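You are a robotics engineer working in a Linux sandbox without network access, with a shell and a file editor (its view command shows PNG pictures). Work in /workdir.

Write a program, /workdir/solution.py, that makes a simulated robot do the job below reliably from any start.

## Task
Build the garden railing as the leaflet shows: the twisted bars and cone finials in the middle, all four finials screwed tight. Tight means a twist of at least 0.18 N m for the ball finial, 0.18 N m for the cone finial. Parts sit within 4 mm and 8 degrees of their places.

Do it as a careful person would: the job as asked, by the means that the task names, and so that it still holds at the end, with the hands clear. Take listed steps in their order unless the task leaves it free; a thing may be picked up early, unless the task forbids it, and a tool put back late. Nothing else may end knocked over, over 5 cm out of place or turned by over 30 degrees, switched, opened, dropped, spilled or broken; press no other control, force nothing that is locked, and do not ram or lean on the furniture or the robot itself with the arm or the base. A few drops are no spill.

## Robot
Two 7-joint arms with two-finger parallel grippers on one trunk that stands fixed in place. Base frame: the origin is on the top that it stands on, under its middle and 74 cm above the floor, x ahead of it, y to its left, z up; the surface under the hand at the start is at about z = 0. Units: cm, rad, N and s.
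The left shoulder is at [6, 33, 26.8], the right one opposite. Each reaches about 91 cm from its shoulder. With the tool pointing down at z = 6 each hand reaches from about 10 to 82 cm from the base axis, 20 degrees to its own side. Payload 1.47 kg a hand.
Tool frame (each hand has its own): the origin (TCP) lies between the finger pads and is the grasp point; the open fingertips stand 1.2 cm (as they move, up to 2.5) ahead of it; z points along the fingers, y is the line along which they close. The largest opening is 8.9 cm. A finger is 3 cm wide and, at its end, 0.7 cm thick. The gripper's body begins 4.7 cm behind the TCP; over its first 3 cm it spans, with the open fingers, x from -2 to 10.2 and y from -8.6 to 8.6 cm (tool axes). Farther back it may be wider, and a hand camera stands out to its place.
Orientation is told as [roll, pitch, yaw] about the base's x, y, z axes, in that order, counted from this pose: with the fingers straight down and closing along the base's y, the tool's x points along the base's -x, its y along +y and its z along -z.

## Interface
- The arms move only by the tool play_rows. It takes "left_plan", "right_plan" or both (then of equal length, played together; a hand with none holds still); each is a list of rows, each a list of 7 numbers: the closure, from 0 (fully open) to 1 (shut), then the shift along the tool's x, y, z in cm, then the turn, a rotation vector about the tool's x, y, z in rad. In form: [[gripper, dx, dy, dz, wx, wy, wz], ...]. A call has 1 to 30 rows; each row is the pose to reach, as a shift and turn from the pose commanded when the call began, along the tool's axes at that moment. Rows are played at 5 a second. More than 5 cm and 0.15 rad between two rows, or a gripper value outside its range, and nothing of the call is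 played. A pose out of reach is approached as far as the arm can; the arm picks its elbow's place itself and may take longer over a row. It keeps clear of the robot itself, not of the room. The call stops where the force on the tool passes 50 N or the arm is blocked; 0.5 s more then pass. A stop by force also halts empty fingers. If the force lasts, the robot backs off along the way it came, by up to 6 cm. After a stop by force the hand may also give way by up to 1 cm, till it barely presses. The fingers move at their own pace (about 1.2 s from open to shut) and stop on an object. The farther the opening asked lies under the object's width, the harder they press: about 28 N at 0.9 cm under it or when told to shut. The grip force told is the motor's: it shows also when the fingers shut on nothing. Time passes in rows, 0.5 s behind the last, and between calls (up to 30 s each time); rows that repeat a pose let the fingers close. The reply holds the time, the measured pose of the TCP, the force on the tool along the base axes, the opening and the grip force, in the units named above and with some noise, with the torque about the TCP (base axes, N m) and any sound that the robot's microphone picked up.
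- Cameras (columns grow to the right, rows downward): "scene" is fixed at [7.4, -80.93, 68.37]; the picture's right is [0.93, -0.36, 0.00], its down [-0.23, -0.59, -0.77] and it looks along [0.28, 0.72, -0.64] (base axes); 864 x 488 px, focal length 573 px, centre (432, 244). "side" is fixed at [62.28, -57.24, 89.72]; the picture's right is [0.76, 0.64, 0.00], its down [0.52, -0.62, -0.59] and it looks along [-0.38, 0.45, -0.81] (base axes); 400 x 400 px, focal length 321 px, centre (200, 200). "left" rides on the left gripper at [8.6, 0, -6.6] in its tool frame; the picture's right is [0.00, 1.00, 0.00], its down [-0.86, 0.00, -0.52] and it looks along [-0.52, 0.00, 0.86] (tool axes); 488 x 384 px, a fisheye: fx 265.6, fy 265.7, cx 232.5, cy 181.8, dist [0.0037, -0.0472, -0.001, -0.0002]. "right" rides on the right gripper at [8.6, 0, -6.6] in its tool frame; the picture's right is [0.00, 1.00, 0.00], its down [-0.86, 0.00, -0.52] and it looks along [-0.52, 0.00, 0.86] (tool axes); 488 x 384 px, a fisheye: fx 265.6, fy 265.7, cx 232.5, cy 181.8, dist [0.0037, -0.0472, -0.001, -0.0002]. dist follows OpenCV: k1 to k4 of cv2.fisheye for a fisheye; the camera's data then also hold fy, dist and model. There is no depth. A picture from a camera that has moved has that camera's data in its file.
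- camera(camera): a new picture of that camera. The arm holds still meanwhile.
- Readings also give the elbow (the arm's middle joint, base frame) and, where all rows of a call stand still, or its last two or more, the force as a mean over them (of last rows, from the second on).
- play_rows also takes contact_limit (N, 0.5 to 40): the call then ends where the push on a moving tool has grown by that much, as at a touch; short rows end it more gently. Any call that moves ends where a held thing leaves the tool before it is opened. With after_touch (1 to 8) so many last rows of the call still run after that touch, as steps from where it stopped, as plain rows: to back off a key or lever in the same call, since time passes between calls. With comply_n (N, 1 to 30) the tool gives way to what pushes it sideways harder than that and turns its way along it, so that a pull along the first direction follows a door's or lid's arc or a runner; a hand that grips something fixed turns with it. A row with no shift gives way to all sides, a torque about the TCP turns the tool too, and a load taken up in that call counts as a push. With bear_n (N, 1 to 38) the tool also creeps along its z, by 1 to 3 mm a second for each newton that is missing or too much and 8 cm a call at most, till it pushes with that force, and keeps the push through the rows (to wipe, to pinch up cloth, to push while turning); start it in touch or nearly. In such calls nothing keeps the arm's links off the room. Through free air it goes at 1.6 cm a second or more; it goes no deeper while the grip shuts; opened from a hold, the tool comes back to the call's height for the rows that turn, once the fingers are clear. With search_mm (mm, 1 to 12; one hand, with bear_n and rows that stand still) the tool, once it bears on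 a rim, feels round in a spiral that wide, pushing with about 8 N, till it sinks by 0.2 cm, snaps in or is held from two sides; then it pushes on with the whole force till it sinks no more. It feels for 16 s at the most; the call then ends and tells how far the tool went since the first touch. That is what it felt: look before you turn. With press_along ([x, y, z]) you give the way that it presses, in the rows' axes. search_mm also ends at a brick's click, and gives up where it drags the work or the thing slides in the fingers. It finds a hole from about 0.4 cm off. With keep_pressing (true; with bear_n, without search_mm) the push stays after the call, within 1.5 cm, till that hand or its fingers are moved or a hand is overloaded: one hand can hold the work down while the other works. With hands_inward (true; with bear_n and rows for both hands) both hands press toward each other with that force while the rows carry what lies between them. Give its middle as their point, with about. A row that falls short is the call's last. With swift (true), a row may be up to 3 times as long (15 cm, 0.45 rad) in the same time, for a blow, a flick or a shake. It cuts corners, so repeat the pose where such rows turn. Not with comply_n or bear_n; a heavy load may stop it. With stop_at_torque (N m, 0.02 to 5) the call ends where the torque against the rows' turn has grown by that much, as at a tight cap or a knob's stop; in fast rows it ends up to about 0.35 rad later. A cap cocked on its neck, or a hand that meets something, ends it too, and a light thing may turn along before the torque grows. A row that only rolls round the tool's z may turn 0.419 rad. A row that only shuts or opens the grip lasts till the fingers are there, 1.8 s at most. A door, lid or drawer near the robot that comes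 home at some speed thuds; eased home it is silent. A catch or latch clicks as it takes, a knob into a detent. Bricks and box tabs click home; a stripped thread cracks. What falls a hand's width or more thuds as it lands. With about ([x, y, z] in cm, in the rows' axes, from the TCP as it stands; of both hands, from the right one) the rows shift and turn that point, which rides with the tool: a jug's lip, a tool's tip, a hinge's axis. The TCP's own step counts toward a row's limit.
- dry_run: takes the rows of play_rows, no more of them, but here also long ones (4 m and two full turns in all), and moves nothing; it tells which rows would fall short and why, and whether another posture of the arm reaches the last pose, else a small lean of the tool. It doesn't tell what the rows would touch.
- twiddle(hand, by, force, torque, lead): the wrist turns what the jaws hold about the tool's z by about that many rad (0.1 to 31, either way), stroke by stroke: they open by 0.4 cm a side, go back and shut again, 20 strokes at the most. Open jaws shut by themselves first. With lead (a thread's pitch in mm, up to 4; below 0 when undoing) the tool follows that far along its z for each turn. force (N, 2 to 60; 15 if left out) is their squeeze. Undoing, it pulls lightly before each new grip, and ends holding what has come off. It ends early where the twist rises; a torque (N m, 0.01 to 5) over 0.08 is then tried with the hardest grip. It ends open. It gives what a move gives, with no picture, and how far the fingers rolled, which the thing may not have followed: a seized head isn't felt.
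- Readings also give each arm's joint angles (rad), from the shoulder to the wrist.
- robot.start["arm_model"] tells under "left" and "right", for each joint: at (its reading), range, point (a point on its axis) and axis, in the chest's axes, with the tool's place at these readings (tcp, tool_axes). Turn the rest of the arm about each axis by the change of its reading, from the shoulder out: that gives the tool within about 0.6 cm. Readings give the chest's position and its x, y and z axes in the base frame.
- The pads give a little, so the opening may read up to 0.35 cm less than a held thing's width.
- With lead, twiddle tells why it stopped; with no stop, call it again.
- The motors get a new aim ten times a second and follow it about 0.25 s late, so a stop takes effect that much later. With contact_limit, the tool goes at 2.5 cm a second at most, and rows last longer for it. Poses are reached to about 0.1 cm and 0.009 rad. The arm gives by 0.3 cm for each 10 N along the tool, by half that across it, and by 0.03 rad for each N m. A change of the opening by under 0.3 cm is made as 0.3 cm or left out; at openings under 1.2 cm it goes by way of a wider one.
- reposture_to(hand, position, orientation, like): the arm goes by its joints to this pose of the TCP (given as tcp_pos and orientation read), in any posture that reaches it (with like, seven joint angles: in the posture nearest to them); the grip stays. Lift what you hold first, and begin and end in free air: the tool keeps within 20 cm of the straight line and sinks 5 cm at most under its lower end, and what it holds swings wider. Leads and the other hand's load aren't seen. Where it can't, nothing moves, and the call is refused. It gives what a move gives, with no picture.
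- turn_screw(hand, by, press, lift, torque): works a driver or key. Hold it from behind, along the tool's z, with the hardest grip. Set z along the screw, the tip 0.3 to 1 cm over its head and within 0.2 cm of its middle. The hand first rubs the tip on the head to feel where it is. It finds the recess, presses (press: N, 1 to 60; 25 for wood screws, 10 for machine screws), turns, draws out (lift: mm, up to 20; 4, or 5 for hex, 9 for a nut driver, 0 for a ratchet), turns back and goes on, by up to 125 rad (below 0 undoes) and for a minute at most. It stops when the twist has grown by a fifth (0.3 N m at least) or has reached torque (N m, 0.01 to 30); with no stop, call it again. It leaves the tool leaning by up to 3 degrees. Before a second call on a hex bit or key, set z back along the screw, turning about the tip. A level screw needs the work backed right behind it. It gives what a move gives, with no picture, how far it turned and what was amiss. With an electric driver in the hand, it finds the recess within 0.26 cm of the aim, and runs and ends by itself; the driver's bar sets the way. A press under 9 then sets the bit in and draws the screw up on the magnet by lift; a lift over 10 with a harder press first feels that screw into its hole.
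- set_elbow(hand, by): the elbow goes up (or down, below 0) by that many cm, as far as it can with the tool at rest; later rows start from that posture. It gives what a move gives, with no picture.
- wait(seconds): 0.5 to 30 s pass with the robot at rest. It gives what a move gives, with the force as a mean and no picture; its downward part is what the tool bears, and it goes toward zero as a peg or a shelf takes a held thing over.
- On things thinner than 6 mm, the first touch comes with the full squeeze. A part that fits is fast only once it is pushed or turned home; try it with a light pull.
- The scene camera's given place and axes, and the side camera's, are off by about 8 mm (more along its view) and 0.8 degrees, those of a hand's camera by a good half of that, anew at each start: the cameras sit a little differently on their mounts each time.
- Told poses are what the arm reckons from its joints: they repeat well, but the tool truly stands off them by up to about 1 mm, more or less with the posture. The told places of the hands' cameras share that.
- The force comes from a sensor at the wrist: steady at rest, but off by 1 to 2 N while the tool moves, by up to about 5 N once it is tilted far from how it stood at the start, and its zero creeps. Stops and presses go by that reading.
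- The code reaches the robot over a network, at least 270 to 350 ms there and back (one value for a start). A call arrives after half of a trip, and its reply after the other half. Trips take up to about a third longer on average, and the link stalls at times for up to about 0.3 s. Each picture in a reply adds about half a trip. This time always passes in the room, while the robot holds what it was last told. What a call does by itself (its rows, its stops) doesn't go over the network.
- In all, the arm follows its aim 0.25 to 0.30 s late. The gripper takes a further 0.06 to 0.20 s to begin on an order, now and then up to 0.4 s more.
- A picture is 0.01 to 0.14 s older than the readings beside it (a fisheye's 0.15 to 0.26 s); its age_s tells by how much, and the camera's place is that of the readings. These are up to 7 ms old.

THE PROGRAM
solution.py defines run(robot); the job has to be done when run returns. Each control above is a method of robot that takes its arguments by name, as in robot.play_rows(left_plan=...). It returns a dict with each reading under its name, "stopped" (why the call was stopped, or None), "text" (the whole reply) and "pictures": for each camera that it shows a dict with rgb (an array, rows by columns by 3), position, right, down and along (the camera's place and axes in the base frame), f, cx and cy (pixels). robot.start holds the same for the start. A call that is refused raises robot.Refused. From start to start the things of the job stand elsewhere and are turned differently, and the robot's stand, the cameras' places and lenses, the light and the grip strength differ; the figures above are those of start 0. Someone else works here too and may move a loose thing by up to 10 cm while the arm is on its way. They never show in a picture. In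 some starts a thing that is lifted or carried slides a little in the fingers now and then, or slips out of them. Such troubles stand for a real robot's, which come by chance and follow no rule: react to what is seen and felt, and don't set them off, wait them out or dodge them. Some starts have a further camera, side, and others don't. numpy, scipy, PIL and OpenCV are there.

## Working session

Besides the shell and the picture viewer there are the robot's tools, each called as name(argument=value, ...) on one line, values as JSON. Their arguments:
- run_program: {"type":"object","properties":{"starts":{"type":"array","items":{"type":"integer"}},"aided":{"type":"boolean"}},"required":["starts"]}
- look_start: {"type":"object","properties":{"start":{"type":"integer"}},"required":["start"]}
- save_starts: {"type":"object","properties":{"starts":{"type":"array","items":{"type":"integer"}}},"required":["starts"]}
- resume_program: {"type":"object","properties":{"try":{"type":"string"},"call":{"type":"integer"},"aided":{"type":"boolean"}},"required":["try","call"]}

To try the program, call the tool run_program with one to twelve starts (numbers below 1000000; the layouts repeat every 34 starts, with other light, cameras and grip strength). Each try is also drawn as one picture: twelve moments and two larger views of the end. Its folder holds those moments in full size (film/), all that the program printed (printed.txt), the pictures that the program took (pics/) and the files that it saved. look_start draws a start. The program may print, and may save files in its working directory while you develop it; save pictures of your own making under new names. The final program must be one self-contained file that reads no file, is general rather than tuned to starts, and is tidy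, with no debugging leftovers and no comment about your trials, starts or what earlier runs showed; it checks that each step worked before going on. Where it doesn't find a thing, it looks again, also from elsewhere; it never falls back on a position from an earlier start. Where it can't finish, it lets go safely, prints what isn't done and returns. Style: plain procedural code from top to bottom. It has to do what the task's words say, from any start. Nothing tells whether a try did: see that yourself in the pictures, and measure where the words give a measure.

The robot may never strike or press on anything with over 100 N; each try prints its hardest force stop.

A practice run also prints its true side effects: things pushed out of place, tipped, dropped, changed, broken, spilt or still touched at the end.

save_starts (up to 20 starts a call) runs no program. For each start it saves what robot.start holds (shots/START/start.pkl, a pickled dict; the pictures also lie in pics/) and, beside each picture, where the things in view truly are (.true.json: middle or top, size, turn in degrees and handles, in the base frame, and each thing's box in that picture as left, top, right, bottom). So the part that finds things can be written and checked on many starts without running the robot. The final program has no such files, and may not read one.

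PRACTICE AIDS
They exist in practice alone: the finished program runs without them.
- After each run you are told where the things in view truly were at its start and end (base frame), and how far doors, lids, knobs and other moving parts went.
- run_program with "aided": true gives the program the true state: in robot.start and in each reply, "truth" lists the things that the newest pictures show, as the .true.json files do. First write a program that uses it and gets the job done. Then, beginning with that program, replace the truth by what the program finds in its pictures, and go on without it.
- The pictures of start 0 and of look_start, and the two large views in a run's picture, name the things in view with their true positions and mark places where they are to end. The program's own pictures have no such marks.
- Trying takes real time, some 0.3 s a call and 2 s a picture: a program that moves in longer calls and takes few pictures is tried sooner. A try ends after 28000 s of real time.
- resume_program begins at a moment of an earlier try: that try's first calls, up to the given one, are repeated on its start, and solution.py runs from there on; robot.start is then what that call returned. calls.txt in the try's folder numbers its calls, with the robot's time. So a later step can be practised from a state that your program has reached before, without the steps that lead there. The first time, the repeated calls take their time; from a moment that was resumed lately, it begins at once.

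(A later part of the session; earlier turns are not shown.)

run_program(starts=[216,217,218,219,220,221,222,223,224,225], aided=true)

```text
start 216: the program ran to its end; ended at 2642 s after 1117 calls; force stops 0; side effects: gr bar was dropped, not set down; gr bar was dropped, not set down; gr bar was dropped, not set down; picture: runs/018_start216/film.png
truly, at the start (base frame, cm): foot rail middle [26.3, -9.3, 2.3], turned 88.0 degrees; plain bar middle [43.2, 22.6, 10.3], turned -82.0 degrees; copper knuckle middle [8.9, -9.1, 1.5], turned 112.0 degrees; twisted bar middle [42.5, 27.6, 10.3], turned -82.0 degrees; copper knuckle middle [38.0, -2.0, 1.5], turned 11.0 degrees; twisted bar middle [43.9, 17.7, 10.3], turned -82.0 degrees; copper knuckle middle [25.0, -38.5, 1.5], turned 58.0 degrees; plain bar middle [44.6, 12.7, 10.3], turned -82.0 degrees; copper knuckle middle [14.5, -39.4, 1.5], turned 115.0 degrees; straight rail middle [46.2, -25.9, 1.6], turned -92.0 degrees; scrolled rail middle [50.6, -29.4, 2.8], turned -95.0 degrees; ball finial middle [19.6, 23.6, 2.0], turned -109.0 degrees; cone finial middle [22.5, 36.6, 1.2], turned -44.0 degrees; cone finial middle [13.8, 9.9, 1.2], turned -110.0 degrees; ball finial middle [33.2, 22.6, 2.0], turned -63.0 degrees; bar block middle [43.5, 20.2, 2.0], turned -82.0 degrees
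truly, at the end (base frame, cm): foot rail middle [25.7, 7.0, 2.3], turned 83.0 degrees; plain bar middle [25.6, 23.7, 0.6], turned 87.0 degrees; copper knuckle middle [8.9, -9.1, 1.5], turned 112.0 degrees; twisted bar middle [26.1, 11.0, 10.7], turned 84.0 degrees; copper knuckle middle [38.0, -2.0, 1.5], turned 11.0 degrees; twisted bar middle [32.9, -11.4, 0.7], turned -162.0 degrees; copper knuckle middle [25.0, -38.5, 1.5], turned 58.0 degrees; plain bar middle [24.3, -4.9, 10.7], turned -7.0 degrees; copper knuckle middle [14.5, -39.4, 1.5], turned 115.0 degrees; straight rail middle [46.2, -25.9, 1.6], turned -92.0 degrees; scrolled rail middle [50.6, -29.4, 2.8], turned -95.0 degrees; ball finial middle [19.5, 25.4, 2.0], turned -108.0 degrees; cone finial middle [22.5, 36.6, 1.2], turned -44.0 degrees; cone finial middle [13.8, 9.9, 1.2], turned -110.0 degrees; ball finial middle [33.2, 25.1, 2.0], turned -77.0 degrees
the part has left the fingers; looking again
the part has left the fingers; looking again
the part has left the fingers; looking again
the railing is not where it was; looking again
the plain bar is not where it was; looking again
the plain bar is not where it was; looking again
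the plain bar does not go in; looking again
the plain bar is not where it was; looking again
the plain bar is not where it was; looking again
the railing is not where it was; looking again
the railing is not where it was; looking again
Stopped: dev time. Not done: plain bar, straight rail, knuckle, knuckle, knuckle, knuckle, scrolled rail, cone finial, cone finial, ball finial, ball finial.
real time 3445 cpu 588 MB 300

start 217: the program ran to its end; ended at 2703 s after 1190 calls; force stops 0; side effects: gr top rail was dropped, not set down; gr mid rail was dropped, not set down; gr knuckle was dropped, not set down; gr knuckle was dropped, not set down; gr knuckle was dropped, not set down; picture: runs/018_start217/film.png
truly, at the start (base frame, cm): foot rail middle [26.8, -5.9, 2.3], turned 176.0 degrees; plain bar middle [44.6, 17.9, 10.3], turned -127.0 degrees; copper knuckle middle [34.5, -58.3, 1.5], turned 179.0 degrees; twisted bar middle [47.6, 21.9, 10.3], turned -127.0 degrees; copper knuckle middle [13.9, -17.5, 1.5], turned 166.0 degrees; twisted bar middle [41.6, 14.0, 10.3], turned -127.0 degrees; copper knuckle middle [28.7, -19.5, 1.5], turned 87.0 degrees; plain bar middle [38.5, 10.0, 10.3], turned -127.0 degrees; copper knuckle middle [13.4, -22.8, 1.5], turned -55.0 degrees; straight rail middle [35.5, -36.9, 1.6], turned -113.0 degrees; scrolled rail middle [41.4, -39.5, 2.8], turned -113.0 degrees; ball finial middle [18.3, 10.2, 1.2], turned -3.0 degrees; cone finial middle [27.3, 40.0, 1.2], turned -83.0 degrees; cone finial middle [25.3, 19.4, 1.2], turned -165.0 degrees; ball finial middle [33.2, 31.2, 1.2], turned -78.0 degrees; bar block middle [43.1, 16.0, 2.0], turned -127.0 degrees
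truly, at the end (base frame, cm): foot rail middle [26.8, -5.8, 2.3], turned 176.0 degrees; plain bar middle [38.8, -6.8, 10.7], turned -94.0 degrees; copper knuckle middle [38.7, -6.7, 17.0], turned -11.0 degrees; twisted bar middle [30.8, -6.2, 10.7], turned -94.0 degrees; copper knuckle middle [30.8, -6.1, 17.0], turned 101.0 degrees; twisted bar middle [22.8, -5.5, 10.7], turned 86.0 degrees; copper knuckle middle [14.9, -5.0, 17.0], turned 100.0 degrees; plain bar middle [14.9, -4.9, 10.7], turned -94.0 degrees; copper knuckle middle [22.9, -5.5, 17.0], turned 70.0 degrees; straight rail middle [26.8, -5.8, 15.1], turned -4.0 degrees; scrolled rail middle [45.6, 40.7, 1.6], turned -30.0 degrees; ball finial middle [18.2, 10.2, 1.2], turned 0.0 degrees; cone finial middle [27.3, 40.0, 1.2], turned -83.0 degrees; cone finial middle [25.3, 19.4, 1.2], turned -158.0 degrees; ball finial middle [33.2, 31.2, 1.2], turned -78.0 degrees
the part has left the fingers; looking again
the part has left the fingers; looking again
the part has left the fingers; looking again
the part has left the fingers; looking again
the part has left the fingers; looking again
the knuckle is not where it was; looking again
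the part has left the fingers; looking again
the knuckle is not where it was; looking again
the knuckle has left the fingers; looking again
the knuckle has left the fingers; looking again
the part has left the fingers; looking again
Stopped: dev time. Not done: scrolled rail, cone finial, cone finial, ball finial, ball finial.
real time 3413 cpu 541 MB 284

start 218: the program ran to its end; ended at 2718 s after 1110 calls; force stops 0; side effects: none; picture: runs/018_start218/film.png
truly, at the start (base frame, cm): foot rail middle [36.8, -0.9, 2.3], turned -175.0 degrees; plain bar middle [37.2, 26.9, 10.3], turned -82.0 degrees; copper knuckle middle [10.5, -49.8, 1.5], turned -175.0 degrees; twisted bar middle [36.5, 31.8, 10.3], turned -82.0 degrees; copper knuckle middle [53.8, -31.1, 1.5], turned 115.0 degrees; twisted bar middle [37.9, 21.9, 10.3], turned -82.0 degrees; copper knuckle middle [15.6, -24.9, 1.5], turned 84.0 degrees; plain bar middle [38.5, 17.0, 10.3], turned -82.0 degrees; copper knuckle middle [24.9, -23.8, 1.5], turned 73.0 degrees; straight rail middle [29.9, -40.9, 1.6], turned -81.0 degrees; scrolled rail middle [36.2, -39.9, 2.8], turned -81.0 degrees; ball finial middle [15.8, 20.1, 1.2], turned -143.0 degrees; cone finial middle [24.7, 40.6, 1.2], turned -62.0 degrees; cone finial middle [15.9, 2.9, 1.2], turned 93.0 degrees; ball finial middle [19.4, 14.4, 2.0], turned -86.0 degrees; railing leaflet middle [65.7, -6.3, 13.3], turned -89.0 degrees
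truly, at the end (base frame, cm): foot rail middle [36.7, -0.9, 2.3], turned -175.0 degrees; plain bar middle [48.7, 0.1, 10.7], turned 95.0 degrees; copper knuckle middle [34.0, -10.2, 1.4], turned -48.0 degrees; twisted bar middle [40.7, -0.5, 10.7], turned -85.0 degrees; copper knuckle middle [54.9, 16.1, 1.3], turned 95.0 degrees; twisted bar middle [32.8, -1.2, 10.7], turned -85.0 degrees; copper knuckle middle [15.6, -24.9, 1.5], turned 84.0 degrees; plain bar middle [24.8, -1.9, 10.7], turned -85.0 degrees; copper knuckle middle [46.7, -18.4, 1.5], turned 133.0 degrees; straight rail middle [43.6, 50.1, 0.4], turned -179.0 degrees; scrolled rail middle [39.8, 2.5, 2.2], turned 5.0 degrees; ball finial middle [15.8, 20.1, 1.2], turned -143.0 degrees; cone finial middle [24.7, 40.6, 1.2], turned -62.0 degrees; cone finial middle [15.9, 2.9, 1.2], turned 93.0 degrees; ball finial middle [19.4, 14.4, 2.0], turned -86.0 degrees
the part has left the fingers; looking again
the knuckle is not where it was; looking again
the knuckle is not where it was; looking again
the knuckle is not where it was; looking again
the part has left the fingers; looking again
Stopped: dev time. Not done: scrolled rail, cone finial, cone finial, ball finial, ball finial.
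real time 3401 cpu 575 MB 310

start 219: the program ran to its end; ended at 684 s after 292 calls; force stops 0; side effects: none; picture: runs/018_start219/film.png
truly, at the start (base frame, cm): foot rail middle [26.1, -6.7, 2.3], turned -13.0 degrees; plain bar middle [47.9, 24.9, 10.3], turned -100.0 degrees; copper knuckle middle [7.0, -20.6, 1.5], turned -65.0 degrees; twisted bar middle [48.8, 29.8, 10.3], turned -100.0 degrees; copper knuckle middle [31.5, -52.4, 1.5], turned -137.0 degrees; twisted bar middle [47.0, 20.0, 10.3], turned -100.0 degrees; copper knuckle middle [12.1, -46.7, 1.5], turned 58.0 degrees; plain bar middle [46.2, 15.1, 10.3], turned -100.0 degrees; copper knuckle middle [54.7, -40.4, 1.5], turned 59.0 degrees; straight rail middle [37.6, -37.3, 1.6], turned -85.0 degrees; scrolled rail middle [44.0, -36.8, 2.8], turned -85.0 degrees; ball finial middle [25.0, 11.7, 2.0], turned -73.0 degrees; cone finial middle [16.3, 30.6, 1.2], turned -140.0 degrees; cone finial middle [19.5, 9.5, 1.2], turned 0.0 degrees; ball finial middle [36.9, 26.5, 2.0], turned -58.0 degrees; rail rest middle [40.8, -37.1, 0.6], turned -85.0 degrees
truly, at the end (base frame, cm): foot rail middle [26.1, -6.7, 2.3], turned -13.0 degrees; plain bar middle [47.9, 24.9, 10.3], turned -100.0 degrees; copper knuckle middle [7.0, -20.6, 1.5], turned -65.0 degrees; twisted bar middle [30.0, -7.6, 10.7], turned -103.0 degrees; copper knuckle middle [31.5, -52.4, 1.5], turned -137.0 degrees; twisted bar middle [29.1, -4.8, 0.7], turned 74.0 degrees; copper knuckle middle [12.1, -46.7, 1.5], turned 58.0 degrees; plain bar middle [46.2, 15.1, 10.3], turned -100.0 degrees; copper knuckle middle [54.7, -40.4, 1.5], turned 59.0 degrees; straight rail middle [37.6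, -37.4, 1.6], turned -86.0 degrees; scrolled rail middle [44.0, -36.8, 2.8], turned -85.0 degrees; ball finial middle [25.0, 11.7, 2.0], turned -73.0 degrees; cone finial middle [16.3, 30.6, 1.2], turned -140.0 degrees; cone finial middle [19.5, 9.5, 1.2], turned 0.0 degrees; ball finial middle [36.9, 26.5, 2.0], turned -58.0 degrees
the part has left the fingers; looking again
the part has left the fingers; looking again
Stopped: neither hand can bring a twisted bar to its place. Not done: twisted bar, plain bar, plain bar, straight rail, knuckle, knuckle, knuckle, knuckle, scrolled rail, cone finial, cone finial, ball finial, ball finial.
real time 774 cpu 130 MB 287

start 220: the program ran to its end; ended at 2669 s after 1089 calls; force stops 0; side effects: gr mid rail was dropped, not set down; gr knuckle was dropped, not set down; gr knuckle was dropped, not set down; gr knuckle was dropped, not set down; picture: runs/018_start220/film.png
truly, at the start (base frame, cm): foot rail middle [26.2, -12.2, 2.3], turned 0.0 degrees; plain bar middle [45.0, 17.0, 10.3], turned -106.0 degrees; copper knuckle middle [21.5, -55.6, 1.5], turned -63.0 degrees; twisted bar middle [46.3, 21.8, 10.3], turned -106.0 degrees; copper knuckle middle [56.3, -48.7, 1.5], turned -175.0 degrees; twisted bar middle [43.6, 12.2, 10.3], turned -106.0 degrees; copper knuckle middle [26.8, -29.3, 1.5], turned 174.0 degrees; plain bar middle [42.2, 7.4, 10.3], turned -106.0 degrees; copper knuckle middle [22.0, -69.1, 1.5], turned -20.0 degrees; straight rail middle [43.6, -39.4, 1.6], turned -94.0 degrees; scrolled rail middle [34.2, -54.5, 1.6], turned -92.0 degrees; ball finial middle [30.2, 1.1, 1.2], turned -59.0 degrees; cone finial middle [13.4, 9.1, 1.2], turned -2.0 degrees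; cone finial middle [16.0, 2.3, 1.2], turned -64.0 degrees; ball finial middle [26.7, 20.7, 1.2], turned -8.0 degrees; bar block middle [44.3, 14.6, 2.0], turned -106.0 degrees
truly, at the end (base frame, cm): foot rail middle [26.2, -12.3, 2.3], turned 0.0 degrees; plain bar middle [14.2, -12.2, 10.7], turned -90.0 degrees; copper knuckle middle [11.2, -71.0, 1.4], turned -98.0 degrees; twisted bar middle [22.2, -12.2, 10.7], turned -90.0 degrees; copper knuckle middle [14.2, -12.2, 17.0], turned 90.0 degrees; twisted bar middle [30.2, -12.3, 10.7], turned -90.0 degrees; copper knuckle middle [17.7, -1.7, 1.4], turned -40.0 degrees; plain bar middle [38.2, -12.3, 10.7], turned 180.0 degrees; copper knuckle middle [26.1, -23.9, 1.5], turned 8.0 degrees; straight rail middle [26.3, -12.3, 15.1], turned 0.0 degrees; scrolled rail middle [34.2, -54.5, 1.6], turned -92.0 degrees; ball finial middle [30.2, 1.1, 1.2], turned -59.0 degrees; cone finial middle [13.4, 9.1, 1.2], turned -2.0 degrees; cone finial middle [16.0, 2.3, 1.2], turned -64.0 degrees; ball finial middle [26.7, 20.7, 1.2], turned -8.0 degrees
the part has left the fingers; looking again
the straight rail cannot be gripped as planned; looking again
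the part has left the fingers; looking again
the part has left the fingers; looking again
the part has left the fingers; looking again
the knuckle is not where it was; looking again
the part has left the fingers; looking again
the knuckle is not where it was; looking again
Stopped: dev time. Not done: knuckle, knuckle, knuckle, scrolled rail, cone finial, cone finial, ball finial, ball finial.
real time 3461 cpu 599 MB 287

start 221: the program ran to its end; ended at 3317 s after 1190 calls; force stops 0; side effects: gr finial on the floor; picture: runs/018_start221/film.png
truly, at the start (base frame, cm): foot rail middle [42.0, 15.6, 2.3], turned -171.0 degrees; plain bar middle [75.2, -15.9, 10.3], turned 167.0 degrees; copper knuckle middle [36.6, -20.6, 1.5], turned 91.0 degrees; twisted bar middle [80.1, -17.0, 10.3], turned 167.0 degrees; copper knuckle middle [6.7, -13.7, 1.5], turned 164.0 degrees; twisted bar middle [70.4, -14.8, 10.3], turned 167.0 degrees; copper knuckle middle [18.4, 7.5, 1.5], turned -84.0 degrees; plain bar middle [65.5, -13.6, 10.3], turned 167.0 degrees; copper knuckle middle [8.9, 0.6, 1.5], turned -150.0 degrees; straight rail middle [24.0, -8.2, 1.6], turned 171.0 degrees; scrolled rail middle [6.7, 16.6, 1.6], turned 18.0 degrees; ball finial middle [51.5, -9.7, 1.2], turned -162.0 degrees; cone finial middle [75.2, 14.8, 2.8], turned -169.0 degrees; cone finial middle [57.2, -1.5, 1.2], turned 144.0 degrees; ball finial middle [75.0, 3.4, 2.0], turned -171.0 degrees; rail rest middle [23.5, -11.4, 0.6], turned 171.0 degrees
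truly, at the end (base frame, cm): foot rail middle [42.0, 15.6, 2.3], turned -171.0 degrees; plain bar middle [53.9, 17.6, 10.7], turned -81.0 degrees; copper knuckle middle [38.1, 15.1, 17.0], turned -80.0 degrees; twisted bar middle [46.0, 16.3, 10.7], turned -81.0 degrees; copper knuckle middle [53.8, 17.6, 17.0], turned -37.0 degrees; twisted bar middle [38.1, 15.0, 10.7], turned -81.0 degrees; copper knuckle middle [30.2, 13.7, 17.0], turned 16.0 degrees; plain bar middle [30.2, 13.7, 10.7], turned -81.0 degrees; copper knuckle middle [46.0, 16.3, 17.0], turned 39.0 degrees; straight rail middle [42.1, 15.7, 15.1], turned -171.0 degrees; scrolled rail middle [42.1, 15.7, 20.1], turned 9.0 degrees; ball finial middle [51.5, -9.7, 1.2], turned -162.0 degrees; cone finial middle [76.6, 10.8, 1.2], turned -78.0 degrees; cone finial middle [36.8, 75.7, -72.8], turned 169.0 degrees; ball finial middle [75.0, 3.4, 2.0], turned -171.0 degrees
there is no way for the twisted bar; looking again
the part has left the fingers; looking again
the scrolled rail cannot be gripped as planned; looking again
the part has left the fingers; looking again
the part has left the fingers; looking again
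Stopped: dev time. Not done: cone finial, cone finial, ball finial, ball finial.
real time 4209 cpu 1098 MB 486

start 222: the program ran to its end; ended at 1779 s after 537 calls; force stops 0; side effects: none; picture: runs/018_start222/film.png
truly, at the start (base frame, cm): foot rail middle [21.8, -6.9, 2.3], turned -89.0 degrees; plain bar middle [38.3, 15.8, 10.3], turned -104.0 degrees; copper knuckle middle [33.5, -19.3, 1.5], turned -5.0 degrees; twisted bar middle [39.5, 20.7, 10.3], turned -104.0 degrees; copper knuckle middle [17.5, -27.4, 1.5], turned -147.0 degrees; twisted bar middle [37.2, 11.0, 10.3], turned -104.0 degrees; copper knuckle middle [54.4, -30.3, 1.5], turned -175.0 degrees; plain bar middle [36.0, 6.1, 10.3], turned -104.0 degrees; copper knuckle middle [29.2, -49.0, 1.5], turned -132.0 degrees; straight rail middle [39.2, -34.9, 1.6], turned -87.0 degrees; scrolled rail middle [45.6, -34.6, 2.8], turned -87.0 degrees; ball finial middle [13.0, 18.8, 1.2], turned 11.0 degrees; cone finial middle [37.8, 37.5, 2.8], turned -57.0 degrees; cone finial middle [23.4, 12.3, 2.8], turned -101.0 degrees; ball finial middle [30.9, 32.2, 1.2], turned -106.0 degrees; bar block middle [37.8, 13.4, 2.0], turned -104.0 degrees
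truly, at the end (base frame, cm): foot rail middle [21.8, -6.9, 2.3], turned -89.0 degrees; plain bar middle [38.3, 15.8, 10.3], turned -104.0 degrees; copper knuckle middle [33.5, -19.3, 1.5], turned -5.0 degrees; twisted bar middle [24.8, 0.2, 1.2], turned -89.0 degrees; copper knuckle middle [17.5, -27.4, 1.5], turned -147.0 degrees; twisted bar middle [21.8, -10.9, 10.7], turned -179.0 degrees; copper knuckle middle [54.4, -30.3, 1.5], turned -175.0 degrees; plain bar middle [36.0, 6.1, 10.3], turned -104.0 degrees; copper knuckle middle [29.2, -49.0, 1.5], turned -132.0 degrees; straight rail middle [39.2, -34.9, 1.6], turned -87.0 degrees; scrolled rail middle [45.6, -34.6, 2.8], turned -87.0 degrees; ball finial middle [13.0, 18.8, 1.2], turned 11.0 degrees; cone finial middle [37.8, 37.5, 2.8], turned -57.0 degrees; cone finial middle [23.4, 12.3, 2.8], turned -101.0 degrees; ball finial middle [30.9, 32.2, 1.2], turned -106.0 degrees
the part has left the fingers; looking again
the twisted bar cannot be gripped as planned; looking again
Stopped: neither hand can bring a twisted bar to its place. Not done: twisted bar, plain bar, plain bar, straight rail, knuckle, knuckle, knuckle, knuckle, scrolled rail, cone finial, cone finial, ball finial, ball finial.
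real time 3323 cpu 1035 MB 386

start 223: the program ran to its end; ended at 2625 s after 1053 calls; force stops 0; side effects: gr knuckle was dropped, not set down; gr mid rail was dropped, not set down; gr knuckle was dropped, not set down; picture: runs/018_start223/film.png
truly, at the start (base frame, cm): foot rail middle [31.4, -1.7, 2.3], turned 159.0 degrees; plain bar middle [40.5, 28.6, 10.3], turned -102.0 degrees; copper knuckle middle [6.5, -50.1, 1.5], turned -151.0 degrees; twisted bar middle [41.6, 33.5, 10.3], turned -102.0 degrees; copper knuckle middle [29.6, -44.5, 1.5], turned 0.0 degrees; twisted bar middle [39.5, 23.7, 10.3], turned -102.0 degrees; copper knuckle middle [25.6, -24.1, 1.5], turned 25.0 degrees; plain bar middle [38.5, 18.8, 10.3], turned -102.0 degrees; copper knuckle middle [24.2, -36.0, 1.5], turned 150.0 degrees; straight rail middle [42.4, -36.0, 1.6], turned -80.0 degrees; scrolled rail middle [51.3, -43.0, 2.8], turned 92.0 degrees; ball finial middle [11.2, 16.9, 1.2], turned 10.0 degrees; cone finial middle [16.9, 24.6, 2.8], turned -88.0 degrees; cone finial middle [23.1, 14.9, 2.8], turned -68.0 degrees; ball finial middle [22.1, 30.6, 2.0], turned -75.0 degrees; bar block middle [40.0, 26.1, 2.0], turned -102.0 degrees
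truly, at the end (base frame, cm): foot rail middle [31.4, -1.7, 2.3], turned 159.0 degrees; plain bar middle [42.6, -5.9, 10.7], turned -111.0 degrees; copper knuckle middle [35.1, -3.1, 17.0], turned -82.0 degrees; twisted bar middle [35.1, -3.1, 10.7], turned -111.0 degrees; copper knuckle middle [42.7, -5.9, 17.0], turned 159.0 degrees; twisted bar middle [27.6, -0.3, 10.7], turned 69.0 degrees; copper knuckle middle [22.0, -15.5, 1.5], turned -20.0 degrees; plain bar middle [20.1, 2.6, 10.7], turned 69.0 degrees; copper knuckle middle [42.3, -16.1, 1.4], turned 10.0 degrees; straight rail middle [31.3, -1.7, 15.1], turned 159.0 degrees; scrolled rail middle [51.3, -43.0, 2.8], turned 92.0 degrees; ball finial middle [11.2, 16.9, 1.2], turned 10.0 degrees; cone finial middle [16.9, 24.6, 2.8], turned -88.0 degrees; cone finial middle [23.1, 14.9, 2.8], turned -68.0 degrees; ball finial middle [22.1, 30.6, 2.0], turned -75.0 degrees
the part has left the fingers; looking again
the part has left the fingers; looking again
the straight rail cannot be gripped as planned; looking again
the straight rail is not where it was; looking again
the part has left the fingers; looking again
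the part has left the fingers; looking again
the part has left the fingers; looking again
Stopped: dev time. Not done: knuckle, knuckle, scrolled rail, cone finial, cone finial, ball finial, ball finial.
real time 3407 cpu 644 MB 406

start 224: the program ran to its end; ended at 2721 s after 1111 calls; force stops 0; side effects: none; picture: runs/018_start224/film.png
truly, at the start (base frame, cm): foot rail middle [26.8, -9.3, 2.3], turned -90.0 degrees; plain bar middle [44.6, 27.6, 10.3], turned -80.0 degrees; copper knuckle middle [32.6, -57.0, 1.5], turned -169.0 degrees; twisted bar middle [43.7, 32.5, 10.3], turned -80.0 degrees; copper knuckle middle [51.4, -8.4, 1.5], turned 64.0 degrees; twisted bar middle [45.4, 22.6, 10.3], turned -80.0 degrees; copper knuckle middle [9.2, -20.5, 1.5], turned 86.0 degrees; plain bar middle [46.3, 17.7, 10.3], turned -80.0 degrees; copper knuckle middle [22.3, -33.3, 1.5], turned 90.0 degrees; straight rail middle [39.2, -28.6, 1.6], turned -84.0 degrees; scrolled rail middle [43.1, -4.2, 1.6], turned 97.0 degrees; ball finial middle [19.7, 18.8, 2.0], turned -70.0 degrees; cone finial middle [32.3, 21.4, 2.8], turned -68.0 degrees; cone finial middle [31.6, 10.4, 1.2], turned 100.0 degrees; ball finial middle [35.9, 31.3, 1.2], turned -93.0 degrees; bar block middle [45.0, 25.1, 2.0], turned -80.0 degrees
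truly, at the end (base frame, cm): foot rail middle [26.8, -9.3, 2.3], turned -90.0 degrees; plain bar middle [26.8, -21.4, 10.7], turned 180.0 degrees; copper knuckle middle [26.8, 2.7, 17.0], turned 41.0 degrees; twisted bar middle [26.8, -5.4, 10.7], turned 0.0 degrees; copper knuckle middle [26.8, -21.4, 17.0], turned 98.0 degrees; twisted bar middle [26.8, -13.3, 10.7], turned 180.0 degrees; copper knuckle middle [9.2, -20.5, 1.5], turned 86.0 degrees; plain bar middle [26.9, 2.6, 10.7], turned 0.0 degrees; copper knuckle middle [26.6, 15.2, 1.4], turned -16.0 degrees; straight rail middle [26.8, -9.3, 15.1], turned -90.0 degrees; scrolled rail middle [41.7, -50.5, 1.6], turned -150.0 degrees; ball finial middle [19.7, 18.8, 2.0], turned -70.0 degrees; cone finial middle [32.3, 21.4, 2.8], turned -68.0 degrees; cone finial middle [31.6, 10.4, 1.2], turned 100.0 degrees; ball finial middle [35.9, 31.3, 1.2], turned -93.0 degrees
the knuckle is not where it was; looking again
the knuckle is not where it was; looking again
The knuckle does not show in its seat; looking for it on the table.
the knuckle is not where it was; looking again
the part has left the fingers; looking again
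Stopped: dev time. Not done: scrolled rail, cone finial, cone finial, ball finial, ball finial.
real time 3469 cpu 561 MB 297

start 225: the program ran to its end; ended at 2330 s after 798 calls; force stops 0; side effects: none; picture: runs/018_start225/film.png
truly, at the start (base frame, cm): foot rail middle [30.9, -13.7, 2.3], turned -3.0 degrees; plain bar middle [42.7, 17.5, 10.3], turned -105.0 degrees; copper knuckle middle [12.4, -48.6, 1.5], turned 9.0 degrees; twisted bar middle [43.9, 22.3, 10.3], turned -105.0 degrees; copper knuckle middle [23.3, -36.7, 1.5], turned -48.0 degrees; twisted bar middle [41.4, 12.7, 10.3], turned -105.0 degrees; copper knuckle middle [27.9, -27.2, 1.5], turned -84.0 degrees; plain bar middle [40.1, 7.8, 10.3], turned -105.0 degrees; copper knuckle middle [12.7, -40.5, 1.5], turned -87.0 degrees; straight rail middle [33.5, -44.0, 1.6], turned -89.0 degrees; scrolled rail middle [39.9, -43.9, 2.8], turned -89.0 degrees; ball finial middle [21.4, 13.0, 1.2], turned 117.0 degrees; cone finial middle [18.6, 28.9, 2.8], turned -114.0 degrees; cone finial middle [14.4, -0.4, 1.2], turned -104.0 degrees; ball finial middle [24.7, 27.7, 2.0], turned -109.0 degrees; bar block middle [42.0, 15.1, 2.0], turned -105.0 degrees
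truly, at the end (base frame, cm): foot rail middle [16.9, 1.4, 2.3], turned 24.0 degrees; plain bar middle [45.6, 24.1, 10.3], turned -127.0 degrees; copper knuckle middle [12.4, -48.6, 1.5], turned 9.0 degrees; twisted bar middle [13.2, -0.3, 10.7], turned -66.0 degrees; copper knuckle middle [23.3, -36.7, 1.5], turned -48.0 degrees; twisted bar middle [18.4, 5.4, 0.7], turned 109.0 degrees; copper knuckle middle [27.9, -27.2, 1.5], turned -84.0 degrees; plain bar middle [39.6, 16.0, 10.3], turned -127.0 degrees; copper knuckle middle [12.7, -40.5, 1.5], turned -87.0 degrees; straight rail middle [33.5, -44.0, 1.6], turned -89.0 degrees; scrolled rail middle [39.9, -43.9, 2.8], turned -89.0 degrees; ball finial middle [21.4, 13.0, 1.2], turned 117.0 degrees; cone finial middle [18.6, 28.9, 2.8], turned -114.0 degrees; cone finial middle [6.4, 1.6, 1.1], turned -84.0 degrees; ball finial middle [24.7, 27.7, 2.0], turned -109.0 degrees
the part has left the fingers; looking again
the part has left the fingers; looking again
the twisted bar is not where it was; looking again
the twisted bar is not where it was; looking again
Stopped: dev time. Not done: plain bar, plain bar, straight rail, knuckle, knuckle, knuckle, knuckle, scrolled rail, cone finial, cone finial, ball finial, ball finial.
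real time 3441 cpu 884 MB 393
```

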